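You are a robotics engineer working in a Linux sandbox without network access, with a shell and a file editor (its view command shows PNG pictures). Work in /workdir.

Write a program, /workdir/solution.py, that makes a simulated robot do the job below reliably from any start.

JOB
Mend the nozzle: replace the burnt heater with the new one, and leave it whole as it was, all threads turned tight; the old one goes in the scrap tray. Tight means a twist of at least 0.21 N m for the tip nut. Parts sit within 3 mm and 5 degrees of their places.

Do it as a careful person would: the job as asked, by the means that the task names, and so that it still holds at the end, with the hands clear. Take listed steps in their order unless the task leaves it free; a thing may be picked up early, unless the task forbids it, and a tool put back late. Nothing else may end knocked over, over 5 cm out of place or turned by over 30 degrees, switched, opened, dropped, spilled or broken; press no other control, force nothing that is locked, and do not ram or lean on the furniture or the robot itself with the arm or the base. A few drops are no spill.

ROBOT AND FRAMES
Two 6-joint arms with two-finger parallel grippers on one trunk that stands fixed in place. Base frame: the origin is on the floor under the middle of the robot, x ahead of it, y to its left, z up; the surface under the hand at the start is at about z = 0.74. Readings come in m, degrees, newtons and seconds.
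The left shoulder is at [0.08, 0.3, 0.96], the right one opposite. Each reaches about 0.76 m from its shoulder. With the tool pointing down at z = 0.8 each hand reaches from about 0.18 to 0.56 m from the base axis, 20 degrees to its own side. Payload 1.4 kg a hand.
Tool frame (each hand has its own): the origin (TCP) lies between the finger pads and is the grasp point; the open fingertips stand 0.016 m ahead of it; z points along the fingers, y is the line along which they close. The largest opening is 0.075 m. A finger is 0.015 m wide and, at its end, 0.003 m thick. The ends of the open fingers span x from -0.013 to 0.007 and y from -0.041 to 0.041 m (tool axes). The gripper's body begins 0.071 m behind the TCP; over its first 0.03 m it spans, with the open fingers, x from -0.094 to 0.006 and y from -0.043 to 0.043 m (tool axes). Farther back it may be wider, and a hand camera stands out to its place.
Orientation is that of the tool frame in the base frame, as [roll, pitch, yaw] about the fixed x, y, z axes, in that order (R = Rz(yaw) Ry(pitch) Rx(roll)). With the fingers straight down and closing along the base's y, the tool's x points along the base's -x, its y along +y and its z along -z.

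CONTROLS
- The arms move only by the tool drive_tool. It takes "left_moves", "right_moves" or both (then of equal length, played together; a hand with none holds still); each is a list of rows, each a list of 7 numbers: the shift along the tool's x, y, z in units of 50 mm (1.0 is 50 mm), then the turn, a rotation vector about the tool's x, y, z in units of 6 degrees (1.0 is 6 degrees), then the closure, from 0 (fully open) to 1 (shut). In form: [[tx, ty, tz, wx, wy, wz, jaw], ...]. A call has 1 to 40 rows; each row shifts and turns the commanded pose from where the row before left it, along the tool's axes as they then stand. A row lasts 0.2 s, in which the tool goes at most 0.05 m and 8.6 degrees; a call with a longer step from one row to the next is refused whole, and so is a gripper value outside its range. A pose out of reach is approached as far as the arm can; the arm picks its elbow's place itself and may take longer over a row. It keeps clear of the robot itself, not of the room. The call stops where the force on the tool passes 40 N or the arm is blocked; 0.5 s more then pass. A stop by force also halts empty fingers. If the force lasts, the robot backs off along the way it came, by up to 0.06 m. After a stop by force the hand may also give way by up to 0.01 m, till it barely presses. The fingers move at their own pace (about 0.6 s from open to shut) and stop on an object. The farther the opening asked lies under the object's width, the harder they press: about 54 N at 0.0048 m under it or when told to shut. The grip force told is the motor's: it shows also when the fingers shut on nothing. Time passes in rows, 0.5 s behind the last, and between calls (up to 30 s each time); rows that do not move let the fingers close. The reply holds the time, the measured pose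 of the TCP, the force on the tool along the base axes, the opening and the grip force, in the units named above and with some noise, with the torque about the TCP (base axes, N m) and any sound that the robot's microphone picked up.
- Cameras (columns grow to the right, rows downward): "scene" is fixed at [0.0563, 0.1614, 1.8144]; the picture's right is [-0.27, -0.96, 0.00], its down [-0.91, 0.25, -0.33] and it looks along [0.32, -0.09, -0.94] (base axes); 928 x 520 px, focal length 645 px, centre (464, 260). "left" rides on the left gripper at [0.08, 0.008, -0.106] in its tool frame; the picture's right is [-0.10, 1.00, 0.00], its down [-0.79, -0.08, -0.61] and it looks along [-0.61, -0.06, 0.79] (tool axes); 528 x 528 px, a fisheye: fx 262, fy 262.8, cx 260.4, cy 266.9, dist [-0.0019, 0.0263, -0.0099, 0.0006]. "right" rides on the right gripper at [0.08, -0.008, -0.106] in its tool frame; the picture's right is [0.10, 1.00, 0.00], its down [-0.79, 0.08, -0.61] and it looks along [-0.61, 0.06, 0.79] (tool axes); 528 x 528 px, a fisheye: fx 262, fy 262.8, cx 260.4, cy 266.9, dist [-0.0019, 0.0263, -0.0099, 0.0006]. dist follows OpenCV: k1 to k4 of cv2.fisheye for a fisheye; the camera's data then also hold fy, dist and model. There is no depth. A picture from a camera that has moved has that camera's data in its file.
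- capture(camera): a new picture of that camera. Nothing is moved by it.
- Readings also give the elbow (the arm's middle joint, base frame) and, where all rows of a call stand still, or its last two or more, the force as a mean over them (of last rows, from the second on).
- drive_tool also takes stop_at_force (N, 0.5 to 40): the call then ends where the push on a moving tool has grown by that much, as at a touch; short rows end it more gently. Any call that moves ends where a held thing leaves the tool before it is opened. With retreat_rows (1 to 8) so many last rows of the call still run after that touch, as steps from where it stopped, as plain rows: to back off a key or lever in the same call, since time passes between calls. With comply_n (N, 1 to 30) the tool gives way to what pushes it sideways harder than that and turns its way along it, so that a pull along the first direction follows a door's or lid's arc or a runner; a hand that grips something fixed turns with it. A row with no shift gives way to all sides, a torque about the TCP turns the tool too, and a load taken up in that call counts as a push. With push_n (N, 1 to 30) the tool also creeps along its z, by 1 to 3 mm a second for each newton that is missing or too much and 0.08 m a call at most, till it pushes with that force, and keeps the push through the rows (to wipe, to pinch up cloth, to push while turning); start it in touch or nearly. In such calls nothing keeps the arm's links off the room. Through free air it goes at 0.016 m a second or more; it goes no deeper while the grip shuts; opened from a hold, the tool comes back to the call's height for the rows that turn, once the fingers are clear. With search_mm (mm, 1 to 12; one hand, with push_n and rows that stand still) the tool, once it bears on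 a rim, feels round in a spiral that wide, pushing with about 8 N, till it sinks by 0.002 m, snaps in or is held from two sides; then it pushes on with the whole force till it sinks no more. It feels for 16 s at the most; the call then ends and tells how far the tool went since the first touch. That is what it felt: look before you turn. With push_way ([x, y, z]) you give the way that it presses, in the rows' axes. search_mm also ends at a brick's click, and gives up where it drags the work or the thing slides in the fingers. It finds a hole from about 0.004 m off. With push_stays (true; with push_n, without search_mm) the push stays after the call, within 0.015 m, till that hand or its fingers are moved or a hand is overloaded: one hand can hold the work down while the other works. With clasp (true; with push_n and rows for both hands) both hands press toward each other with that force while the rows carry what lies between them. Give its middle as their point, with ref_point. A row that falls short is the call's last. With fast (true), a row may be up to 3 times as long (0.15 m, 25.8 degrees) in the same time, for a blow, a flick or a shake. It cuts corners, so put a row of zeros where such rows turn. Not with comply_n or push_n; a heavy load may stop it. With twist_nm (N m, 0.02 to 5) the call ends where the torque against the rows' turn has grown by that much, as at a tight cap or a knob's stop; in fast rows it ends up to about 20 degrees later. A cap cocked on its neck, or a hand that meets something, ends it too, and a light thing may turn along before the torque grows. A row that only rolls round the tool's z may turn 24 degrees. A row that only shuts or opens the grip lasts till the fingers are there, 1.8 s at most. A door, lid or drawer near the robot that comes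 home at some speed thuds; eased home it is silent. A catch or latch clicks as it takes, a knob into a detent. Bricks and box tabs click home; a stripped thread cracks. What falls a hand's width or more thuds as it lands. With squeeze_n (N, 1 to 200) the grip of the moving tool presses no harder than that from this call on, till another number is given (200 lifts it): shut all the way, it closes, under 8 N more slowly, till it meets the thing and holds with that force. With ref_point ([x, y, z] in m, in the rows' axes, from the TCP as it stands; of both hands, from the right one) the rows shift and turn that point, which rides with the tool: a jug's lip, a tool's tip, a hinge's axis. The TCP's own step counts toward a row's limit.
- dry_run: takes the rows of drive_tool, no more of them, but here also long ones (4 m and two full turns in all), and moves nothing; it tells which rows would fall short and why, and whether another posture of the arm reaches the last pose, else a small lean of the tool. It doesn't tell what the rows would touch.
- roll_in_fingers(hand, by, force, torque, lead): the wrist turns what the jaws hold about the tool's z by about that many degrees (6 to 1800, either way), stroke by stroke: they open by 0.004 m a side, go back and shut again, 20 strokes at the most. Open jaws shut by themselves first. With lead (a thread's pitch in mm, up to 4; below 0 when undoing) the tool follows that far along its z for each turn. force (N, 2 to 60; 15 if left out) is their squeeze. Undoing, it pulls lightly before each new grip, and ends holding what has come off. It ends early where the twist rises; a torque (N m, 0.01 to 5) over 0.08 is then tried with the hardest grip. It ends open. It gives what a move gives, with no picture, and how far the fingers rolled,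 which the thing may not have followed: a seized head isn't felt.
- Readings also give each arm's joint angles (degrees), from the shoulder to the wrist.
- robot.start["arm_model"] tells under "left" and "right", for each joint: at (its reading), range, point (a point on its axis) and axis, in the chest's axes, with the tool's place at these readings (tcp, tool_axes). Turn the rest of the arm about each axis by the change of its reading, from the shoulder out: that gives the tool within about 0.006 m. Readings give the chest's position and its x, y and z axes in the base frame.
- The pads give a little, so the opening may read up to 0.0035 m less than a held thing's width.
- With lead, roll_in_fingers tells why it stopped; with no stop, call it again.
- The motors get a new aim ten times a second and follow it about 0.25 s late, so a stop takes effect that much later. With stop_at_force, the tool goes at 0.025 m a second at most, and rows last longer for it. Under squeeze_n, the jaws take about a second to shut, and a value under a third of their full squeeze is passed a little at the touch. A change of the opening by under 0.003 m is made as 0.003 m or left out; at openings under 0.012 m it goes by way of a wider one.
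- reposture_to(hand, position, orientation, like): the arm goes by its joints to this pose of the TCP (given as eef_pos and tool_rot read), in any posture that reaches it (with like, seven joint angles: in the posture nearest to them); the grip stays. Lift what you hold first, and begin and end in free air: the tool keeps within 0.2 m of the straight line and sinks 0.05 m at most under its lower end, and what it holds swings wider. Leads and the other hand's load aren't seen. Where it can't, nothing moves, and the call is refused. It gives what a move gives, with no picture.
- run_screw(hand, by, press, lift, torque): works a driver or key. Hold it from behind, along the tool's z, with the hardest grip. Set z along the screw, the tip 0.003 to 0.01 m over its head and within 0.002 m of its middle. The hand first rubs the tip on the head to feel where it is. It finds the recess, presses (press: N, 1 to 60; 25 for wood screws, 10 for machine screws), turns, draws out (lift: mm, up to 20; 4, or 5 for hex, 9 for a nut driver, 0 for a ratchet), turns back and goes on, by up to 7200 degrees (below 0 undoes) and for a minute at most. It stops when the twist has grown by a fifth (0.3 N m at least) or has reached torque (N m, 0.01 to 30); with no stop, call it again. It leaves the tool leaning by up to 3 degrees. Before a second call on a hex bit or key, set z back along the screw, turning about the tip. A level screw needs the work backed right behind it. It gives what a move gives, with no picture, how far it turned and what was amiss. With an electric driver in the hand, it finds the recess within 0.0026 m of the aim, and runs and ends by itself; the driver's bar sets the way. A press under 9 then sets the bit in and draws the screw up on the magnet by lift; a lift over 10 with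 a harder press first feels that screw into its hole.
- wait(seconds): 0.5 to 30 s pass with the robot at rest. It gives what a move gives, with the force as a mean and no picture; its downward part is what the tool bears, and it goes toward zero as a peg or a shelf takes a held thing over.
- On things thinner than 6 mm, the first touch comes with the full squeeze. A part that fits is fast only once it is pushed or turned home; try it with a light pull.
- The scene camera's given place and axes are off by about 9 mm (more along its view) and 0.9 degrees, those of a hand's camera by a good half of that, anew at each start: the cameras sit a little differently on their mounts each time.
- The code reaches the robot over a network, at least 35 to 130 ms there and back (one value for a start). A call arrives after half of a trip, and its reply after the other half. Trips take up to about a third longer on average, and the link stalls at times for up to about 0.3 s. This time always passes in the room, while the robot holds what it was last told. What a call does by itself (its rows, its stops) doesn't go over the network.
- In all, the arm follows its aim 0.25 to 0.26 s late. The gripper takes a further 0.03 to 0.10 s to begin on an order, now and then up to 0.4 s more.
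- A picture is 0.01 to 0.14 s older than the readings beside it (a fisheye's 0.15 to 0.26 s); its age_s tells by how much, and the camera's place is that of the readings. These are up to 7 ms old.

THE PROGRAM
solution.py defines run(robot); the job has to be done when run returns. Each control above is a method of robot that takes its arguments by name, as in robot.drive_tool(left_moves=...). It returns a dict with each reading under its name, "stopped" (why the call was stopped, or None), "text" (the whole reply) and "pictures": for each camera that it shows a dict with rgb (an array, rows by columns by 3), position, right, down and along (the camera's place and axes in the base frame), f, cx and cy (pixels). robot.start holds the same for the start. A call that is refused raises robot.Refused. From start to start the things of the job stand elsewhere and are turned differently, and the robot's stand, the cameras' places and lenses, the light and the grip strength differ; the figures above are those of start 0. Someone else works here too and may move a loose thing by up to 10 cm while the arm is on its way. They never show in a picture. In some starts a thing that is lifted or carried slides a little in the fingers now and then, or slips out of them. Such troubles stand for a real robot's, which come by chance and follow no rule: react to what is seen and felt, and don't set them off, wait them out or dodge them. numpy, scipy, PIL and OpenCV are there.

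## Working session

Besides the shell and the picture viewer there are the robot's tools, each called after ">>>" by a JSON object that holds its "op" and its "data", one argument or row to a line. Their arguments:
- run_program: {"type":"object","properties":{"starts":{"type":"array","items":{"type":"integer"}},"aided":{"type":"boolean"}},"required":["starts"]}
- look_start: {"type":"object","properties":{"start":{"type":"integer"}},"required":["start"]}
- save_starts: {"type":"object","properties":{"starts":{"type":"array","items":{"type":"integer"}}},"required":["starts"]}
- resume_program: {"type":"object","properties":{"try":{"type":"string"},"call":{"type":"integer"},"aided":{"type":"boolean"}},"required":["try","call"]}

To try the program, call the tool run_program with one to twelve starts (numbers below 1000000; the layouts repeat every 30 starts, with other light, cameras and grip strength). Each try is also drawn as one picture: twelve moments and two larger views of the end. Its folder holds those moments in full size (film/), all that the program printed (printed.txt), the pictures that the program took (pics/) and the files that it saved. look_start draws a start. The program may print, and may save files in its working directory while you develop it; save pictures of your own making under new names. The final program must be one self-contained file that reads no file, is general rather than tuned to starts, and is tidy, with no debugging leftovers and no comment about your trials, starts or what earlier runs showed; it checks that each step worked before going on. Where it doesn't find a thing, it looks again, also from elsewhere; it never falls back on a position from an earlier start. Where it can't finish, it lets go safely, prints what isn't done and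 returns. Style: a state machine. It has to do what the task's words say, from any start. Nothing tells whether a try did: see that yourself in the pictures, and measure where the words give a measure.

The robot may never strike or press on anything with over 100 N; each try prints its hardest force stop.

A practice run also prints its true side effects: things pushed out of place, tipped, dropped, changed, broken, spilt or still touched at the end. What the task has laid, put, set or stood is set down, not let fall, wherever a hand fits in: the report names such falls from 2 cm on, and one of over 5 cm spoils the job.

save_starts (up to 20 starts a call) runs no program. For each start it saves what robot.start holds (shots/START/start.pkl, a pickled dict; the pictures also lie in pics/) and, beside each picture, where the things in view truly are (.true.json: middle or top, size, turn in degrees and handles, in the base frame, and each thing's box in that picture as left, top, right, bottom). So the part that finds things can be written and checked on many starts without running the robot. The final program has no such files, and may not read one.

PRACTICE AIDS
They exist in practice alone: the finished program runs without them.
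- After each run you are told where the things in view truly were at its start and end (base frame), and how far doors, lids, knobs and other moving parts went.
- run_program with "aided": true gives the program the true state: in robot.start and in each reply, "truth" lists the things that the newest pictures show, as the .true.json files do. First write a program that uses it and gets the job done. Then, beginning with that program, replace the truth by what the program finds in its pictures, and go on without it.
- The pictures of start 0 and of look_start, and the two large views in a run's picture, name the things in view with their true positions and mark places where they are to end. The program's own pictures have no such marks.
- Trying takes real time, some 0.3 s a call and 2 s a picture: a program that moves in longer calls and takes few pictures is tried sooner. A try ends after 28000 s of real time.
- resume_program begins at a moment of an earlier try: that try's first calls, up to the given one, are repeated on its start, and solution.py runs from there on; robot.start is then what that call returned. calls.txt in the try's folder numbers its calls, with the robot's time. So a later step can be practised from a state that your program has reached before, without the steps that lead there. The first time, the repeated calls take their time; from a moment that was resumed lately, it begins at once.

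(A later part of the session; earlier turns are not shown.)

```bash
cd /workdir/dev && sed -n 1,420p f_job.py
```

```text
# ---------------------------------------------------------------------------
# The job, as a state machine: each state returns the next one
# ---------------------------------------------------------------------------
ORDER = [NEW_HEATER, TUBE, RING, NUT, CAP]
TILTS = (20, 25, 30, 35)
STEEP_TILT = 42
SQUEEZE = 40
OVER_POST = POST_TOP + 0.022
OVER_TABLE = 0.065
THREAD_PITCH = 1.5 * MM
THREAD_END = NUT.seat + 9.5 * MM
NUT_TORQUE = 0.48
MOST_TROUBLES = 20
MOST_REPEATS = 5
MOST_STATES = 240


class Job:
    def __init__(self, robot):
        self.refused = robot.Refused
        self.arms = [Arm(robot, "left"), Arm(robot, "right")]
        self.room = Room()
        self.fixture = None
        self.tray = None
        self.stack = [OLD_HEATER, TUBE, RING, NUT, CAP]
        self.seated = True
        self.tight = False
        self.loose = {}
        self.misses = []
        self.part = None

    def run(self, state):
        troubles = Counter()
        for _ in range(MOST_STATES):
            try:
                state = state()
            except (Trouble, self.refused) as trouble:
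                print(f"Trouble: {trouble}.")
                troubles[str(trouble)] += 1
                state = self.recover
            if state is None or troubles.total() > MOST_TROUBLES or max(troubles.values(), default=0) > MOST_REPEATS:
                break
        self.wind_up()

    def wind_up(self):
        """Set down what the hand still holds, take it out of the way, and say what isn't done."""
        arm = self.arm
        for step in (self.free_hand, self.park, self.put_down_anyhow):
            with contextlib.suppress(Trouble, self.refused):
                if arm.hold or step == self.free_hand:
                    step()
        with contextlib.suppress(Trouble, self.refused):
            self.stow(arm)
        undone = [f"the {part.name} isn't fitted" for part in ORDER if part not in self.stack]
        undone += [] if self.seated else [f"the {self.stack[-1].name} isn't on its seat"]
        undone += [] if self.tight else ["the tip nut isn't tightened"]
        undone += [] if self.scrapped else ["the burnt heater isn't in the scrap tray"]
        print(f"Not done: {'; '.join(undone)}." if undone else "The nozzle is mended.")

    # -- What is known ------------------------------------------------------
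    @property
    def post(self):
        return self.fixture[:3, 3]

    @property
    def worker(self):
        return self.arms[0]

    @property
    def scrapped(self):
        where = self.loose.get(OLD_HEATER)
        if where is None or self.tray is None:
            return False
        return over(self.tray, 0.055, 0.04, OLD_HEATER.middle(where))

    def lay(self, part, where):
        self.loose[part] = where
        self.room.put(part, apply(where, part.hull))

    def forget(self, part):
        self.loose.pop(part, None)
        self.room.solids.pop(part, None)

    def doubt(self, part, point):
        """What is taken off a sighting of the part for each time that it turned out not to be there."""
        return 0.12 * sum(missed is part and length((place - point)[:2]) < 0.025 for missed, place in self.misses)

    def post_site(self, level):
        return Site(self.post + level * UP, OVER_POST - level, ("post",))

    def table_site(self, part, point):
        foot = self.room.floor_under(point)
        return Site(foot, OVER_TABLE, (part, "plate") if foot[2] > TABLE_Z + TRAY_FLOOR else (part,))

    def tray_sites(self, arm):
        """The tray's middle, and the place in it that is nearest to the arm."""
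        nearest = np.clip(apply(inverse(self.tray), arm.base), [-0.025, -0.012, 0], [0.025, 0.012, 0])
        return [self.table_site(OLD_HEATER, apply(self.tray, spot)) for spot in (np.zeros(3), nearest)]

    # -- Looking ------------------------------------------------------------
    def look(self):
        """Take a picture, and learn from it how the part sits in the hand and where the hand is."""
        arm = self.arm
        picture = arm.photo()
        if arm.hold:
            where, arm.hold.shown = find_in_hand(picture, arm.hold.part, arm.load, arm.pose)
            if arm.hold.shown > 0.55:
                arm.hold.inhand = inverse(arm.pose) @ where
            picture = picture.covered([apply(inverse(arm.mount) @ arm.hold.inhand, arm.hold.part.hull)])
        nozzle = STACK if CAP in self.stack else BARE_TIP
        for reaches in ((5, 3, 2, 2), (20, 12, 8, 5, 3, 2, 2)):
            seen, marks = fit_hand(picture, arm.pose, arm.mount, self.fixture, nozzle, reaches)
            picture.sighted = marks >= 150
            if picture.sighted:
                arm.calibration.learn(arm.q, arm.play, seen)
                picture.pose = arm.pose @ arm.mount
                break
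        self.room.see(picture)
        return picture

    def vantages(self, target):
        """Take the hand to places from which its camera sees the table round a target."""
        arm = self.arm
        radial, distance = arm.heading_to(target), length((target - arm.base)[:2])
        for back, swivel in ((0.06, 0), (0.02, 50), (0.02, -45), (0.13, 0)):
            point = arm.base + np.clip(distance - back, 0.3, 0.48) * direction(radial)
            tool = hand_at([*point[:2], TABLE_Z + 0.21], radial + swivel, 22)
            if arm.joints_for(tool) is not None and self.room.clearances(tool, hand_balls(arm.gap)).min() > 0.02:
                self.room.travel(arm, tool)
                yield

    def register(self, target):
        """Find the fixture with an arm that hasn't seen it yet; the first sight of it fixes its place."""
        arm = self.arm
        for _ in self.vantages(target):
            picture = arm.photo()
            guess, score = find_plate(picture)
            if score < 0.2:
                continue
            seen, marks = fit_hand(picture, arm.pose, arm.mount, guess, STACK, (16, 10, 6, 4, 3, 2, 2))
            if marks < 90:
                continue
            if self.fixture is None:
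                self.fixture = nudged(seen, difference(arm.pose, seen) * [1, 1, 0, 0, 0, 1]) @ inverse(seen) @ guess
            if guess[:3, 0] @ self.fixture[:3, 0] < 0:
                guess = guess @ pose(rotation=turn([0, 0, 180]))
            arm.calibration.learn(arm.q, arm.play, self.fixture @ inverse(guess) @ seen)
            return True
        return False

    def stow(self, arm):
        side = math.copysign(1, arm.base[1])
        self.room.travel(arm, hand_at([0.33, side * 0.42, TABLE_Z + 0.215], side * 24, 10))

    def use(self, arm):
        """Hand the space over the table to one arm."""
        if arm is not self.arm:
            self.stow(self.arm)
            self.arm = arm
        if self.fixture is not None and not arm.calibration.sightings and not self.register(self.post):
            raise Trouble(f"the {arm.side} camera doesn't find the fixture")

    def spot(self, picture, part, around, radius, fallen=False, least=0.28, wary=False):
        """Whether the picture shows a loose part near a point; if so its place is noted."""
        for score, where in search_part(picture, part, around, radius, fallen, self.room):
            if score > least + wary * self.doubt(part, part.middle(where)):
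                self.lay(part, where)
                return True
        return False

    def spot_tray(self, picture):
        tray, score = find_tray(picture)
        if score > 0.35:
            self.tray = tray
            self.room.put_tray(tray)
        return score > 0.35

    def on_post(self, part, lowest, highest, least=0.3):
        """Look at the post: the part's pose on it between two levels, or None."""
        score, where = find_on_post(self.look(), part, self.post, lowest, highest)
        return where if score > least else None

    def nut_place(self, level, corners, slack=4 * MM):
        """The nut's level and the heading of its corners, corrected by a look if it shows."""
        where = self.on_post(NUT, max(level - slack, NUT.seat - 2 * MM), level + slack)
        return (level, corners) if where is None else (where[2, 3] - TABLE_Z, bearing(where[:3, 0]))

    # -- Handling -----------------------------------------------------------
    def grip(self, part, squeeze=SQUEEZE):
        """Shut the jaws; whether they stop at the part's width."""
        self.arm.relax()
        self.arm.set_gap(0.0, squeeze_n=squeeze)
        return self.arm.grips(part) and self.arm.gap < 2 * part.radius + 3 * MM

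    def lower(self, foot, heading, step):
        """Lower the held part toward foot until it meets something; how far above foot it then is."""
        arm = self.arm
        aim = height = arm.level + TABLE_Z - foot[2]
        while aim > -0.014 and height - aim < 6 * MM:
            aim -= step
            arm.move(arm.hold.tool(foot + aim * UP, heading), step=step)
            height = arm.level + TABLE_Z - foot[2]
        return height

    def let_go(self, rise):
        arm = self.arm
        part = arm.hold.part
        arm.relax()
        arm.hold = None
        arm.set_gap(open_gap(part))
        arm.move(raised(arm.pose, rise))

    def set_down(self, site, heading):
        """Set the held part down at a site, and see how it rests there."""
        arm, hold = self.arm, self.arm.hold
        arm.move(hold.tool(site.foot + 9 * MM * UP, heading))
        height = self.lower(site.foot, heading, 3 * MM)
        if abs(height) > 0.012:
            raise Trouble(f"the {hold.part.name} came to rest {height / MM:.0f} mm off the surface")
        self.let_go(site.rise)
        picture = self.look()
        if hold.lean or not self.spot(picture, hold.part, site.foot, 0.025):
            if not self.spot(picture, hold.part, site.foot, 0.075, fallen=True):
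                raise Trouble(f"the {hold.part.name} doesn't show where it was set down")

    def free_hand(self):
        """Lift the hand straight up, open unless it holds a loose part; whether it was at the post."""
        arm = self.arm
        if arm.hold and arm.hold.part in self.stack:
            arm.hold = None
        arm.relax()
        if not arm.hold and arm.jaw == 1:
            arm.set_gap(open_gap(self.part))
        at_post = self.fixture is not None and length((arm.pose[:3, 3] - self.post)[:2]) < 0.04
        below = arm.pose[2, 3] - TABLE_Z - arm.level if arm.hold else 0.01
        q = self.room.lifted(arm, arm.q, arm.pose, below + (OVER_POST if at_post else OVER_TABLE))
        arm.move(arm.calibration.forward(q, arm.play), step=0.01)
        return at_post

    def put_down_anyhow(self):
        """Lay the held part on the nearest bare spot, with the hand at its usual tilt."""
        arm, hold = self.arm, self.arm.hold
        hold.lean = hold.tilt - TILTS[0]
        spots = sorted(self.room.free_spots(), key=lambda spot: length(spot - arm.pose[:3, 3]))
        plan = self.room.first_fit(arm, hold, [self.table_site(hold.part, spot) for spot in spots[:200]])
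        site, heading = plan or (self.table_site(hold.part, hold.part.middle(arm.load)), arm.heading)
        self.room.travel(arm, hold.tool(site.foot + site.rise * UP, heading))
        self.lower(site.foot, heading, 3 * MM)
        self.let_go(site.rise)

    def stroke_range(self):
        """The hold, and the headings between which the hand can turn the nut."""
        arm, body = self.worker, hand_balls(open_gap(NUT))
        radial = arm.heading_to(self.post)
        for span, tilt, offset in itertools.product((120, 60), (15, 20, 25), (0, -10, 10, -20, 20, -30, 30)):
            hold = Hold.planned(NUT, tilt)
            headings = radial + offset + np.linspace(-span / 2, span / 2, 5)
            tools = [hold.tool(self.post + level * UP, heading) for heading in headings for level in (NUT.seat, POST_TOP)]
            if (all(self.room.clearances(tool, body, ("post",)).min() > 0.015 for tool in tools)
                    and all(arm.joints_for(tool) is not None for tool in tools)):
                return hold, headings[0], headings[-1]
        raise Trouble("the hand has no room to turn the nut")

    def swing(self, hold, level, heading, **options):
        """Turn the hand about the post to a heading."""
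        arm = self.arm
        start = heading + wrapped(arm.heading - heading)
        count = max(1, math.ceil(abs(heading - start) / (20 if options.get("fast") else 7.5)))
        goals = [hold.tool(self.post + level * UP, h) for h in np.linspace(start, heading, count + 1)[1:]]
        return arm.move(*goals, swing=25, **options)

    def reach_nut(self, hold, heading):
        """Bring the open jaws down round the nut; its level and the heading of its corners."""
        arm = self.arm
        if length((arm.pose[:3, 3] - self.post)[:2]) > 0.012 or arm.pose[2, 3] > TABLE_Z + POST_TOP:
            arm.set_gap(open_gap(NUT))
            self.room.travel(arm, hold.tool(self.post + (POST_TOP + 0.015) * UP, heading))
        level, corners = self.nut_place(THREAD_END if self.scrapped else NUT.seat, arm.heading, 0.012)
        arm.move(hold.tool(self.post + level * UP, arm.heading))
        return level, corners

    def grip_nut(self, hold, level, heading, squeeze, look):
        """Swing the open jaws to a pair of flats and shut them; the level and heading at which they hold."""
        self.swing(hold, level, heading, fast=True)
        if look:
            level, corners = self.nut_place(level, heading)
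            heading += wrapped(corners - heading, 60)
            self.arm.settle(hold.tool(self.post + level * UP, heading), 1.4)
        if not self.grip(NUT, squeeze):
            self.lose_top()
        return level, heading

    def lose_top(self):
        part, self.seated = self.stack.pop(), True
        raise Trouble(f"the jaws shut to {self.arm.gap / MM:.0f} mm, not on the {part.name}")

    def torque_up(self, hold, level, heading, last):
        """Turn the gripped nut on in small steps, up to a heading; whether it takes the full torque."""
        arm = self.arm
        while heading > last:
            heading -= 3
            self.swing(hold, level, heading)
            prised = arm.gap > NUT.width + 1 * MM
            if arm.torque[2] > (0.3 if prised else NUT_TORQUE) and arm.lag[5] < -2.0:
                return True
        return False

    def plan_pick(self, part):
        """The arm, tilt and heading for a loose part; a grasp that also serves its next place comes first."""
        where = self.loose[part]
        source = self.table_site(part, part.middle(where))
        tilts = (*TILTS, STEEP_TILT) if stands(where) else (STEEP_TILT, 35, 25, 15, 0, -15)
        plans = []
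        for tilt, arm in itertools.product(tilts, self.arms):
            heading = self.room.heading_for(arm, part, source, partial(grasp, part, where, tilt=tilt))
            if heading is not None:
                goals = self.tray_sites(arm) if part is OLD_HEATER else [self.post_site(part.seat)] * (arm is self.worker)
                direct = stands(where) and tilt in TILTS and self.room.first_fit(arm, Hold.planned(part, tilt), goals)
                plans.append((not direct, arm is not self.worker, len(plans), arm, tilt, heading))
        if not plans:
            raise Trouble(f"no hand can get at the {part.name}")
        return min(plans)[3:]

    def plan_parking(self):
        """A bare site for the held part and the heading there; one that the other arm has to take goes between the arms."""
        arm, hold = self.arm, self.arm.hold
        shared = hold.part is OLD_HEATER or arm is not self.worker
        takers = self.arms if shared else [arm]
        ideal = np.array([0.36, 0, TABLE_Z]) if shared else self.post + [-0.06, math.copysign(0.14, arm.base[1]), 0]
        spots = sorted(self.room.free_spots(), key=lambda spot: length(spot - ideal))
        for limits in ((-35, 55), (-25, 48), (-15, 42), (0, 35)):
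            hold.lean = hold.tilt - np.clip(hold.tilt, *limits)
            for spot in spots[:20] + spots[20:160:4]:
                sites = [self.table_site(hold.part, spot)]
                plan = self.room.first_fit(arm, hold, sites)
                if plan and all(self.room.first_fit(taker, Hold.planned(hold.part, 25), sites) for taker in takers):
                    return plan
        raise Trouble(f"there is no bare place for the {hold.part.name}")

    # -- States -------------------------------------------------------------
    def survey(self):
        """Find the fixture, and from round it the leaflet, the tray and the new heater."""
        for arm in self.arms:
            arm.move(raised(arm.pose, max(0.0, TABLE_Z + 0.215 - arm.pose[2, 3])))
        self.stow(self.arms[1])
        for arm in self.arms:
            if self.fixture is None:
                self.use(arm)
                self.register(np.array([0.44, math.copysign(0.18, arm.base[1]), TABLE_Z]))
        if self.fixture is None:
            print("The nozzle is nowhere to be seen.")
            return None
        self.room.put_fixture(self.fixture)
        self.arms.sort(key=lambda arm: length(self.post - arm.base))
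        self.use(self.worker)
        pictures = []
        for _ in self.vantages(self.post):
            pictures.append(self.look())
            leaflet, score = find_leaflet(pictures)
            if score > 0.3:
                self.room.put("leaflet", apply(leaflet, LEAFLET))
            self.spot_tray(pictures[-1])
        for picture in pictures:
            if self.spot(picture, NEW_HEATER, self.post, 0.35, least=0.35):
                break
        return self.choose

    def choose(self):
        if "post" not in self.room.solids:
            return self.survey
        missing = [part for part in ORDER + [OLD_HEATER] if part not in self.stack and part not in self.loose]
        if missing or self.tray is None:
            self.part = missing[0] if missing else None
            return self.seek
        if OLD_HEATER in self.stack or not self.seated:
            self.part = self.stack[-1]
            return self.unscrew if self.part is NUT else self.take_off
        if self.stack[-1:] == [NUT] and not self.tight:
            self.part = NUT
            return self.tighten
        if self.scrapped and self.stack == ORDER:
            return self.inspect
        self.part = ORDER[len(self.stack)] if self.scrapped else OLD_HEATER
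        return self.pick_up

    def seek(self):
        """Look for the part, or for the tray: first under the hand, then all over the table."""
        part = self.part
        places = [(self.arm, self.arm.pose[:3, 3])]
        for arm in self.arms:
            places += [(arm, np.array([0.45, math.copysign(y, arm.base[1]), TABLE_Z])) for y in (0.1, 0.35, 0.0)]
        for arm, target in places:
            self.use(arm)
            for _ in self.vantages(target):
                picture = self.look()
                if self.spot(picture, part, target, 0.3, True, least=0.38, wary=True) if part else self.spot_tray(picture):
                    return self.choose
        if self.misses:
            self.misses.clear()
            return self.seek
        print(f"The {part.name if part else 'scrap tray'} is nowhere to be seen.")
        return None

    def take_off(self):
        """Grip the topmost part, to draw it off the post."""
        part, arm = self.part, self.worker
        self.use(arm)
        site = self.post_site(part.seat)
        holds = [Hold.planned(part, tilt) for tilt in TILTS]
        if part is OLD_HEATER:
            holds.sort(key=lambda hold: self.room.first_fit(arm, hold, self.tray_sites(arm)) is None)
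        hold = next((hold for hold in holds if self.room.first_fit(arm, hold, [site])), None)
        if hold is None:
            raise Trouble(f"the hand has no room to take off the {part.name}")
        _, heading = self.room.first_fit(arm, hold, [site])
        arm.set_gap(open_gap(part))
        highest = part.seat + 2 * MM if self.seated else POST_TOP
        above = max(OVER_POST + 0.01 - part.grip, highest + 0.005)
        self.room.travel(arm, hold.tool(self.post + above * UP, heading))
```

```bash
cd /workdir/dev && sed -n '421,$p' f_job.py
```

```text
        where = self.on_post(part, part.seat - 2 * MM, highest)
        where = pose(site.foot if where is None or self.seated else where[:3, 3])
        arm.move(hold.tool(where[:3, 3] + 0.004 * UP, heading))
        self.look()
        arm.settle(hold.tool(where[:3, 3], heading))
        if not self.grip(part):
            self.misses.append((part, self.post))
            self.lose_top()
        arm.hold = Hold(part, where, arm.pose)
        return self.draw_off

    def draw_off(self):
        """Lift the held part straight up until it is clear of the post."""
        arm, part = self.arm, self.arm.hold.part
        self.seated = False
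        arm.move(arm.hold.tool(self.post + OVER_POST * UP, arm.heading), step=0.008)
        if arm.level < POST_TOP + 5 * MM:
            raise Trouble(f"the {part.name} doesn't come off")
        self.stack.pop()
        self.seated = True
        self.look()
        return self.deliver

    def unscrew(self):
        """Turn the nut back stroke by stroke, until it comes up at a light pull."""
        arm = self.worker
        self.use(arm)
        hold, low, high = self.stroke_range()
        level, corners = self.reach_nut(hold, (low + high) / 2)
        self.tight = False
        for stroke in range(round(3600 / (high - low))):
            level, heading = self.grip_nut(hold, level, low + (corners - low + 8) % 60 - 8, 50, stroke % 4 == 0)
            level += THREAD_PITCH * (high - heading) / 360
            self.swing(hold, level, high)
            if level > THREAD_END - 2 * MM:
                before = arm.pose
                arm.move(hold.tool(self.post + (level + 0.01) * UP, high))
                if arm.pose[2, 3] > before[2, 3] + 5 * MM:
                    arm.hold = Hold(NUT, pose(self.post + level * UP), before)
                    return self.draw_off
                arm.relax()
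            corners = arm.heading
            arm.set_gap(open_gap(NUT))
        raise Trouble("the tip nut doesn't come off its thread")

    def pick_up(self):
        """Take a loose part, looking at it twice on the way down."""
        part = self.part
        arm, tilt, heading = self.plan_pick(part)
        if arm is not self.arm:
            self.use(arm)
            return self.pick_up
        arm.set_gap(open_gap(part))
        fallen = not stands(self.loose[part])
        tool = grasp(part, self.loose[part], heading, tilt)
        self.room.travel(arm, raised(tool, OVER_TABLE))
        for rise in (0.032, 0.0):
            picture, middle = self.look(), part.middle(self.loose[part])
            if not any(self.spot(picture, part, middle, radius, fallen) for radius in (0.025, 0.125)):
                self.forget(part)
                self.misses.append((part, middle))
                raise Trouble(f"the {part.name} isn't where it was")
            before, tool = tool, grasp(part, self.loose[part], heading, tilt)
            if length(difference(tool, before) * np.repeat([1 / 0.012, 1 / 35], 3)) > 1:
                arm.move(raised(before, OVER_TABLE))
                return self.choose
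            arm.move(raised(tool, rise), step=0.012)
        arm.settle(tool)
        where = self.loose[part]
        self.forget(part)
        if not self.grip(part):
            self.misses.append((part, part.middle(where)))
            raise Trouble(f"the jaws shut to {arm.gap / MM:.0f} mm, not on the {part.name}")
        arm.hold = Hold(part, where, arm.pose)
        self.misses.clear()
        arm.move(raised(arm.pose, OVER_TABLE))
        self.look()
        return self.deliver

    def deliver(self):
        arm, hold = self.arm, self.arm.hold
        if not 5 < hold.tilt < STEEP_TILT - 3:
            return self.park
        if hold.part is OLD_HEATER:
            return self.scrap
        if arm is self.worker and OLD_HEATER not in self.stack:
            return self.put_on
        return self.park

    def park(self):
        """Stand the held part on bare table, as nearly upright as the hand can."""
        arm = self.arm
        for _ in range(6):
            site, heading = self.plan_parking()
            self.room.travel(arm, arm.hold.tool(site.foot + site.rise * UP, heading))
            tilt = arm.hold.tilt
            self.look()
            if self.room.is_bare(site.foot) and abs(arm.hold.tilt - tilt) < 6:
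                self.set_down(site, heading)
                return self.choose
        raise Trouble(f"no place for the {arm.hold.part.name} stays bare")

    def scrap(self):
        """Stand the burnt heater in the tray."""
        arm = self.arm
        plan = self.room.first_fit(arm, arm.hold, self.tray_sites(arm))
        if plan is None:
            return self.park
        site, heading = plan
        self.room.travel(arm, arm.hold.tool(site.foot + site.rise * UP, heading))
        tray, tilt = self.tray, arm.hold.tilt
        if not self.spot_tray(self.look()):
            self.tray = None
            raise Trouble("the scrap tray isn't where it was")
        if length((self.tray - tray)[:3, 3]) > 8 * MM or abs(arm.hold.tilt - tilt) > 6:
            return self.deliver
        self.set_down(site, heading)
        return self.choose

    def put_on(self):
        """Thread the held part onto the post and lower it to its seat, feeling round where it catches."""
        arm, hold = self.arm, self.arm.hold
        part = hold.part
        plan = self.room.first_fit(arm, hold, [self.post_site(part.seat)])
        if plan is None:
            return self.park
        heading, tilt = plan[1], hold.tilt
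        self.room.travel(arm, hold.tool(self.post + OVER_POST * UP, heading))
        self.look()
        if abs(hold.tilt - tilt) > 6:
            return self.deliver
        arm.move(hold.tool(self.post + (POST_TOP + 0.01) * UP, heading))
        arm.settle(hold.tool(self.post + (POST_TOP + 0.008) * UP, heading), 2.0)
        if not self.look().sighted or hold.shown < 0.55:
            raise Trouble(f"the post or the {part.name} in the hand doesn't show clearly")
        rest = {NUT: THREAD_END, CAP: CAP.seat + 4 * MM}.get(part, part.seat)
        level, arm.heard = part.entry + 4 * MM, ""
        for aside in ((0, 0), (0, 0), (1.5, 0), (-1.5, 0), (0, 1.5), (0, -1.5)):
            axis = self.post + turn([0, 0, heading]) @ [*aside, 0] * MM
            arm.move(hold.tool(axis + level * UP, heading), step=0.006)
            arm.settle(hold.tool(axis + level * UP, heading))
            height = self.lower(axis + rest * UP, heading, 4 * MM)
            if height < 2.5 * MM:
                return {NUT: self.start_nut, CAP: self.press_cap}.get(part, self.leave_on)
            level = rest + height + 5 * MM
        raise Trouble(f"the {part.name} stops {height / MM:.0f} mm above its seat")

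    def leave_on(self):
        """Let go of the part on the post, and see that it is on its seat."""
        arm, part = self.arm, self.arm.hold.part
        self.stack.append(part)
        self.seated = False
        self.let_go(TABLE_Z + OVER_POST + 0.01 - arm.pose[2, 3])
        where = self.on_post(part, part.seat - 3 * MM, part.seat + 0.012)
        if where is not None and where[2, 3] > TABLE_Z + part.seat + 2.5 * MM:
            raise Trouble(f"the {part.name} sits {(where[2, 3] - TABLE_Z - part.seat) / MM:.0f} mm above its seat")
        self.seated = True
        return self.choose

    def start_nut(self):
        """Give the nut its first turn, pressing lightly."""
        arm = self.arm
        _, low, _ = self.stroke_range()
        self.stack.append(NUT)
        self.swing(arm.hold, arm.level - 3 * MM, low, twist_nm=0.25)
        self.let_go(0.0)
        return self.tighten

    def tighten(self):
        """Run the nut down stroke by stroke; where the twist rises, turn on in small steps until it is tight."""
        arm = self.worker
        self.use(arm)
        hold, low, high = self.stroke_range()
        level, corners = self.reach_nut(hold, (low + high) / 2)
        for stroke in range(round(3600 / (high - low))):
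            level, heading = self.grip_nut(hold, level, high - (high - corners + 8) % 60 + 8, SQUEEZE, stroke % 4 == 0)
            if stroke == 8 and level > THREAD_END - 1.5 * MM:
                break
            level = max(NUT.seat, level - THREAD_PITCH * (heading - low) / 360)
            free = level > NUT.seat + 0.8 * MM and self.swing(hold, level - 2 * MM, low, twist_nm=0.2)
            fast = not free and self.torque_up(hold, level - 1 * MM, low + wrapped(arm.heading - low), low)
            arm.relax()
            corners = arm.heading
            arm.set_gap(open_gap(NUT))
            if fast:
                arm.move(raised(arm.pose, POST_TOP + 0.015 - level))
                self.tight = self.nut_place(level, corners)[0] < NUT.seat + 2 * MM
                if self.tight:
                    return self.choose
                break
        self.seated = False
        raise Trouble("the tip nut doesn't run down to its seat")

    def press_cap(self):
        """Push the cap down the tip until it snaps home."""
        arm, hold = self.arm, self.arm.hold
        heading = arm.heading
        for depth in range(4, 57, 4):
            if "snap" in arm.heard or "click" in arm.heard:
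                return self.leave_on
            arm.move(hold.tool(self.post + (CAP.seat - depth * MM) * UP, heading))
        if arm.level > CAP.seat + 2 * MM:
            raise Trouble("the tip cap doesn't snap home")
        return self.leave_on

    def inspect(self):
        """A last look at the tray, in case the burnt heater has been moved."""
        self.use(self.worker)
        for _ in self.vantages(self.tray[:3, 3]):
            picture = self.look()
            if self.spot_tray(picture) and self.spot(picture, OLD_HEATER, self.tray[:3, 3], 0.15, least=0.38):
                break
        return None if self.scrapped else self.choose

    def recover(self):
        """Free the hand; a part that it still holds is set down, to be taken afresh."""
        at_post = self.free_hand()
        if self.arm.hold:
            return self.park
        lost = self.part and self.part not in self.stack and self.part not in self.loose
        return self.review if lost and at_post else self.choose

    def review(self):
        """See whether the part that got away has stayed on the post."""
        part, arm = self.part, self.arm
        self.room.travel(arm, hand_at(self.post + (OVER_POST + 0.025) * UP, arm.heading, 20))
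        if self.on_post(part, part.seat - 2 * MM, POST_TOP, 0.34 + self.doubt(part, self.post)) is not None:
            self.stack.append(part)
            self.seated = False
        return self.choose


def run(robot):
    job = Job(robot)
    job.run(job.survey)
```

```bash
cd /workdir/dev && cat b_vision.py && cat c_things.py
```

```text
# ---------------------------------------------------------------------------
# Pictures, and fitting the outlines of known shapes to them
# ---------------------------------------------------------------------------
# What falls off from inside a shape to outside it; ANY is any change of colour.
GREEN = np.array([-0.3, 1.0, -0.7])
DARK = np.array([-0.3, -0.6, -0.1])
RED = np.array([0.7, -0.8, -0.7])
COPPER = np.array([0.8, -0.1, -0.9])
ANY = np.zeros(3)

CELL = 4 * MM
FLOOR = np.stack(np.meshgrid(np.arange(0.16, 0.92, CELL), np.arange(-0.56, 0.62, CELL), [TABLE_Z]), -1)[:, :, 0]


class Picture:
    """A hand camera's picture; pose is the camera's place in the room, usual the table's colour in that camera."""

    def __init__(self, data, usual=None):
        self.data, self.usual = data, usual
        self.rgb = np.asarray(data["rgb"], np.float32)
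        axes = np.array([data["right"], data["down"], data["along"]], float).T
        self.pose = pose(data["position"], Rotation.from_matrix(axes).as_matrix())
        self.focal = np.array([data["f"], data.get("fy", data["f"])], float)
        self.centre = np.array([data["cx"], data["cy"]], float)
        self.dist = np.array(data["dist"], float)
        self.size = np.array(self.rgb.shape[1::-1])
        self.covers = []

    def project(self, points):
        """Pixels of points that are given in the camera's frame."""
        radius = np.hypot(points[..., 0], points[..., 1]) + 1e-12
        theta = np.arctan2(radius, points[..., 2])
        k, t2 = self.dist, theta * theta
        theta = theta * (1 + t2 * (k[0] + t2 * (k[1] + t2 * (k[2] + t2 * k[3]))))
        pixels = points[..., :2] * (theta / radius)[..., None] * self.focal + self.centre
        return np.where(points[..., 2:] > 0, pixels, -1000.0)

    def pixels(self, points):
        """Pixels of points that are given in the room."""
        return self.project(apply(inverse(self.pose), points))

    def shows(self, pixels, margin=5):
        inside = (pixels > margin).all(-1) & (pixels < self.size - 1 - margin).all(-1)
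        return inside & (np.linalg.norm(pixels - self.size / 2, axis=-1) < 0.525 * self.size[0] - margin)

    def covered(self, solids):
        """The same picture, with more solids hiding the room."""
        other = Picture(self.data, self.usual)
        other.pose, other.covers = self.pose, self.covers + [(points, None) for points in solids]
        return other

    @cached_property
    def open_view(self):
        """1 where the picture shows the room, 0 where the hand or its load is."""
        view = self.shows(np.stack(np.meshgrid(*map(np.arange, self.size)), -1)).astype(np.float32)
        for points, _ in self.covers:
            corners = silhouette(points)[0]
            ways = np.roll(corners, -1, 0) - corners
            line = corners[:, None] + np.linspace(0, 1, 8)[:, None] * ways[:, None]
            cv2.fillPoly(view, [np.round(self.project(line.reshape(-1, 3))).astype(np.int32)], 0)
        return cv2.erode(view, np.ones((7, 7), np.uint8))

    @cached_property
    def table_colour(self):
        pixels = self.pixels(FLOOR[20:-20:3, 15:100:3])
        colours = sample(self.rgb, pixels)[sample(self.open_view, pixels) > 0.5]
        if self.usual is not None:
            colours = colours[(np.abs(tones_of(colours, self.usual)) < [0.45, 0.1, 0.06]).all(1)]
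        return np.median(colours, 0) if len(colours) > 30 else self.usual

    @cached_property
    def tones(self):
        return tones_of(cv2.GaussianBlur(self.rgb, (0, 0), 0.8), self.table_colour)

    @cached_property
    def grain(self):
        """The direction of edges as (cos, sin) of twice their normal's angle, short where faint."""
        smooth = cv2.GaussianBlur(np.log(self.rgb + 25), (0, 0), 0.9)
        dx, dy = cv2.Sobel(smooth, cv2.CV_32F, 1, 0), cv2.Sobel(smooth, cv2.CV_32F, 0, 1)
        tensor = np.dstack([(dx * dx).sum(2), (dy * dy).sum(2), (dx * dy).sum(2)])
        xx, yy, xy = cv2.GaussianBlur(tensor, (0, 0), 1.0).transpose(2, 0, 1)
        return np.dstack([xx - yy, 2 * xy]) * (self.open_view / (xx + yy + 0.04))[..., None]

    def edges(self, pixels, normals, colours, reach):
        """Along each outward normal, the place where that colour falls off most."""
        steps = np.arange(-reach - 1.5, reach + 1.51, 0.5)
        line = pixels[:, None] + steps[None, :, None] * normals[:, None]
        along = np.stack([-normals[:, 1], normals[:, 0]], 1)[:, None]
        profile = sum(sample(self.rgb, line + aside * along) for aside in (-0.8, 0, 0.8)) / 3
        change = profile[:, :-4] - profile[:, 4:]
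        fall = np.where(colours.any(1)[:, None], np.einsum("nsc,nc->ns", change, colours),
                        np.linalg.norm(change, axis=2) * 0.7)
        best = np.argmax(fall[:, 1:-1], 1) + 1
        before, peak, after = (fall[np.arange(len(best)), best + k] for k in (-1, 0, 1))
        offset = steps[best + 2] + 0.25 * (before - after) / np.minimum(before - 2 * peak + after, -1e-6)
        found = (peak >= before) & (peak >= after) & (peak > 6)
        return pixels + np.where(found, offset, 0)[:, None] * normals, found


def tones_of(colours, table):
    """Lightness, warmth and greenness, each as a logarithm against the table's colour."""
    red, green, blue = np.moveaxis(np.log((colours + 8) / (table + 8)), -1, 0)
    return np.stack([(red + green + blue) / 3, red - blue, green - (red + blue) / 2], -1)


def sample(image, pixels):
    """Values of an image at a two-dimensional array of pixels."""
    pixels = np.asarray(pixels, np.float32)
    return cv2.remap(np.asarray(image, np.float32), pixels[..., 0], pixels[..., 1], cv2.INTER_LINEAR)


def circle(radius, z, corners=36, centre=(0, 0)):
    angles = np.arange(corners) * 2 * math.pi / corners
    return np.stack([centre[0] + radius * np.cos(angles), centre[1] + radius * np.sin(angles),
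                     np.full(corners, float(z))], 1) * MM


def lathe(*profile, **shape):
    """Corner points of a convex solid from (radius, height) pairs in mm."""
    return np.vstack([circle(radius, z, **shape) for radius, z in profile])


def block(half_x, half_y, low, high):
    return np.array([[x, y, z] for z in (low, high) for x in (-half_x, half_x) for y in (-half_y, half_y)]) * MM


def placed_solids(where, solids):
    return [(apply(where, points), colour) for points, colour in solids]


def silhouette(points):
    """Outline of a convex solid seen from the origin, and its edges' inward normals."""
    ahead = unit(points.mean(0))
    across = unit(np.cross(ahead, [0.31, 0.9, 0.1]))
    local = points @ np.array([across, np.cross(ahead, across), ahead]).T
    flat = (1000 * local[:, :2] / np.maximum(local[:, 2:], 1e-4)).astype(np.float32)
    outline = points[cv2.convexHull(flat, returnPoints=False)[:, 0]]
    normals = unit(np.cross(outline, np.roll(outline, -1, 0)))
    return outline, normals * np.sign(normals @ ahead)[:, None]


def outline_marks(picture, solids, spacing=2.5):
    """Visible points on the outlines of solids: points, pixel normals, colours.

    A solid is (corner points in the camera's frame, colour). Later solids hide
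    earlier ones; one without a colour only hides.
    """
    outlines = [silhouette(points) for points, _ in solids]
    marks = [(np.zeros((0, 3)), np.zeros((0, 2)), np.zeros((0, 3)))]
    for k, (corners, colour) in enumerate(solids):
        if colour is None or corners[:, 2].min() <= 0:
            continue
        first, inward = outlines[k]
        second = np.roll(first, -1, 0)
        lengths = np.linalg.norm(picture.project(first) - picture.project(second), axis=1) + 1e-9
        ends = np.r_[0, np.cumsum(lengths)]
        places = np.arange(spacing / 2, min(ends[-1], 3000), spacing)
        edge = np.searchsorted(ends, places) - 1
        way = second[edge] - first[edge]
        points = first[edge] + ((places - ends[edge]) / lengths[edge])[:, None] * way
        pixels = picture.project(points)
        along = unit(picture.project(points + 1e-3 * way) - pixels)
        normals = np.stack([along[:, 1], -along[:, 0]], 1)
        normals *= -np.sign(((picture.project(points + 1e-4 * inward[edge]) - pixels) * normals).sum(1))[:, None]
        seen = picture.shows(pixels)
        for _, cover in outlines[k + 1:]:
            seen &= (unit(points) @ cover.T).min(1) < -2.5 / picture.focal[0]
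        marks.append((points[seen], normals[seen], np.tile(colour, (seen.sum(), 1))))
    return [np.vstack(column) for column in zip(*marks)]


def fit_outline(picture, marks_at, placing, spread, reaches):
    """Fit the values from which placing makes a pose in the camera's frame.

    Returns the values, the number of marks that lie on an edge, and their share.
    """
    spread = np.asarray(spread, float)
    values = np.zeros(len(spread))
    hits, total = 0, 1
    for reach in reaches:
        placed = placing(values * spread)
        points, normals, colours = marks_at(placed)
        if len(points) < 8:
            return values * spread, 0, 0.0
        pixels, found = picture.edges(picture.project(points), normals, colours, reach)
        own = apply(inverse(placed), points)[found]
        pixels, normals, total = pixels[found], normals[found], len(points)
        soft = max(0.35, reach / 6)

        def misses(v):
            return ((picture.project(apply(placing(v * spread), own)) - pixels) * normals).sum(1)

        for _ in range(5):
            miss = misses(values)
            jac = np.stack([(misses(values + 1e-3 * e) - miss) / 1e-3 for e in np.eye(len(values))], 1)
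            weight = 1 / (soft ** 2 + miss ** 2) / 4
            normal = jac.T @ (jac * weight[:, None]) + np.eye(len(values))
            values = values - np.linalg.solve(normal, jac.T @ (weight * miss) + values)
        hits = int((np.abs(misses(values)) < 0.8).sum())
    return values * spread, hits, hits / total


# One finger's outline as the hand camera sees it (mm, tool frame, y from the pad's face).
FINGER_OUTLINE = np.array([[-48.14, 1.93, -35.72], [-6.39, -0.11, 12.8], [6.23, 0.22, 15.16],
                           [7.43, 2.59, 14.4], [7.61, 7.4, -13.24], [7.53, 23.43, -51.61]]) * MM
FINGER_TIP = np.vstack([FINGER_OUTLINE[1:5], np.array([[7.5, 0, -13], [-29, 1, -13], [-29, 7, -13]]) * MM])
FINGER_ROOT = np.vstack([FINGER_OUTLINE[[0, 4, 5]], np.array([[7.5, 0, -13], [-29, 1, -13], [7.5, 2, -70],
                                                              [7.5, 26, -70], [-75, 2, -70], [-75, 26, -70]]) * MM])
PALM = block(52, 60, -85, -58) + [-42 * MM, 0, 0]
GRIP_POINT = np.array([0.0, 0.0, 7 * MM])


def on_finger(points, side, gap):
    return points * [1, side, 1] + [0, side * gap / 2, 0]


def hand_solids(gap):
    """The hand in the tool's frame, as solids that hide things."""
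    fingers = [on_finger(piece, side, gap) for side in (1, -1) for piece in (FINGER_TIP, FINGER_ROOT)]
    return [(points, None) for points in fingers + [PALM]]


def fit_mount(picture, mount, gap):
    """Where the camera really sits on the hand, from the open fingers' outlines."""
    def marks_at(tool):
        points, normals = [], []
        for side in (1, -1):
            corners = apply(tool, on_finger(FINGER_OUTLINE, side, gap))
            for edge, (count, begin, end) in enumerate([(34, 0.15, 1), (7, 0, 1), (3, 0, 1), (14, 0, 1), (28, 0, 0.9)]):
                way = corners[edge + 1] - corners[edge]
                line = corners[edge] + np.outer(begin + (end - begin) * (np.arange(count) + 0.5) / count, way)
                along = unit(picture.project(line + 1e-3 * way) - picture.project(line))
                points.append(line)
                normals.append(side * np.stack([along[:, 1], -along[:, 0]], 1))
        points = np.vstack(points)
        return points, np.vstack(normals), np.tile([-0.2, -0.4, -0.4], (len(points), 1))

    def placing(step):
        return inverse(mount @ nudged(np.eye(4), step))

    spread = [3 * MM, 3 * MM, 6 * MM, 0.32, 0.32, 0.32]
    step, _, share = fit_outline(picture, marks_at, placing, spread, (24, 16, 10, 6, 3, 2, 2))
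    return inverse(placing(step)), share


# ---------------------------------------------------------------------------
# The things of the job, and how they are found
# ---------------------------------------------------------------------------
# The fixture, in a frame on the post's axis at the table's level.
FIXTURE = ([(block(44.8, 75, 0, 9.9), GREEN)]
           + [(lathe((6.3, 10), (6.3, 16), corners=6, centre=(x, y)), DARK) for x in (-28, 28) for y in (-58.15, 58.15)]
           + [(block(35.7, 35.7, 10, 30.2), DARK), (lathe((24, 30), (24, 50)), None)])
FIXTURE_HULLS = {"plate": block(45, 75, 0, 16), "block": np.vstack([block(36, 36, 0, 31), circle(25, 51, 8)]),
                 "post": lathe((19, 50), (19, 131), (10, 151), corners=12)}
STACK = [(lathe((18.5, 50), (18.5, 118), (12, 150)), None)]
BARE_TIP = [(lathe((18.5, 50), (18.5, 131)), None), (lathe((6, 131), (6, 140), (0.4, 151)), COPPER)]
POST_PROFILE = [(11, 114), (9, 131), (6, 140), (0.4, 151)]
PLATE_TOP = 10 * MM
POST_TOP = 151 * MM

PEDESTAL = block(180, 600, -100, 150) + TABLE_Z * UP
TRAY = block(65, 50, 0, 28)
TRAY_WALLS = {"front wall": block(65, 2, 0, 28) - [0, 48 * MM, 0], "back wall": block(65, 2, 0, 28) + [0, 48 * MM, 0],
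              "left wall": block(2, 50, 0, 28) - [63 * MM, 0, 0], "right wall": block(2, 50, 0, 28) + [63 * MM, 0, 0]}
TRAY_FLOOR = 4 * MM
LEAFLET = np.vstack([block(97, 210, 0, 1), block(1, 210, 264, 265)])


def post_above(level):
    """The piece of the post that stands out above a level, as a solid that hides things."""
    profile = [(radius, z) for radius, z in POST_PROFILE if z * MM > level]
    return [(lathe((profile[0][0], level / MM), *profile), None)] if profile else []


def on_floor(picture, mask, height=0.0):
    """A picture's mask as it falls on the table's grid."""
    return sample(mask * picture.open_view, picture.pixels(FLOOR + height * UP))


def find_pattern(cells, radius, weights, yaws):
    """The pose at which weights(x, y) best match marked cells of the table, and a score up to 1."""
    count = math.ceil(radius / CELL)
    reach = np.arange(-count, count + 1) * CELL
    around = np.stack(np.meshgrid(reach, reach), -1)
    best = (None, 0.0)
    for yaw in yaws:
        pattern = np.float32(weights(*(around @ turn([0, 0, yaw])[:2, :2]).transpose(2, 0, 1)))
        score = cv2.filter2D(np.float32(cells), -1, pattern / (pattern > 0).sum(), borderType=cv2.BORDER_CONSTANT)
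        cell = np.unravel_index(score.argmax(), score.shape)
        if score[cell] > best[1]:
            best = (pose(FLOOR[cell], turn([0, 0, yaw])), float(score[cell]))
    return best


def find_slab(cells, half_x, half_y, hollow=0.0):
    def weights(x, y):
        beyond = np.maximum(abs(x) - half_x, abs(y) - half_y)
        return ((beyond < 0) & (np.maximum(abs(x), abs(y)) >= hollow)) * 1.0 - ((beyond > 0) & (beyond < 0.02))

    return find_pattern(cells, math.hypot(half_x, half_y) + 0.025, weights, range(-90, 90, 4))


def find_plate(picture):
    _, warmth, green = picture.tones.transpose(2, 0, 1)
    return find_slab(on_floor(picture, (green > 0.25) & (warmth < 0.5), 0.01), 0.045, 0.075, hollow=0.036)


def find_tray(picture):
    """The tray's pose from its colour and its outline, and a score up to 1."""
    _, warmth, green = picture.tones.transpose(2, 0, 1)
    red = (green < -0.15) & (warmth > 0.6)
    guess, score = find_slab(on_floor(picture, red) * on_floor(picture, red, 0.028), 0.065, 0.05)
    if score < 0.3:
        return None, 0.0

    def placing(step):
        return inverse(picture.pose) @ nudged(guess, step)

    def marks_at(where):
        return outline_marks(picture, [(apply(where, TRAY), RED)] + picture.covers)

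    step, hits, share = fit_outline(picture, marks_at, placing, [0.01, 0.01, 0.002, 0, 0, 5], (8, 5, 3, 3))
    return nudged(guess, step), min(score, share, hits / 100)


def bare_table(picture):
    """The cells that a picture shows, and those of them that are bare table."""
    light, warmth, green = picture.tones.transpose(2, 0, 1)
    plain = (light > -0.6) & (light < 0.42) & (np.abs(warmth) < 0.14) & (np.abs(green) < 0.08)
    plain &= np.linalg.norm(picture.grain, axis=2) < 0.4
    return on_floor(picture, 1.0) > 0.9, on_floor(picture, plain) > 0.5


def find_leaflet(pictures):
    """The leaflet's foot, from the straight edge where the table gives way to paper."""
    def weights(x, y):
        depth = x + 0.089
        return np.sign(depth) * np.where(abs(y) < 0.21, 1, -1 * (depth > 0)) * (abs(depth) < 0.04) * (abs(y) < 0.24)

    paper = np.any([on_floor(picture, picture.tones[..., 0] > 0.35) > 0.5 for picture in pictures], 0)
    paper = cv2.morphologyEx(np.uint8(paper), cv2.MORPH_OPEN, np.ones((2, 2), np.uint8))
    paper = cv2.morphologyEx(paper, cv2.MORPH_CLOSE, np.ones((9, 9), np.uint8))
    bare = np.any([bare_table(picture)[1] for picture in pictures], 0)
    return find_pattern(paper * ~bare, 0.28, weights, range(-44, 45, 2))


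def fit_hand(picture, hand, mount, fixture, solids, reaches):
    """The hand's real pose from the fixture's outline, and on how many marks that rests."""
    def placing(step):
        return inverse(nudged(hand, step) @ mount) @ fixture

    def marks_at(where):
        return outline_marks(picture, placed_solids(where, FIXTURE + solids) + picture.covers)

    step, hits, share = fit_outline(picture, marks_at, placing, [10 * MM] * 3 + [3] * 3, reaches)
    return nudged(hand, step), hits if share > 0.62 else 0
```

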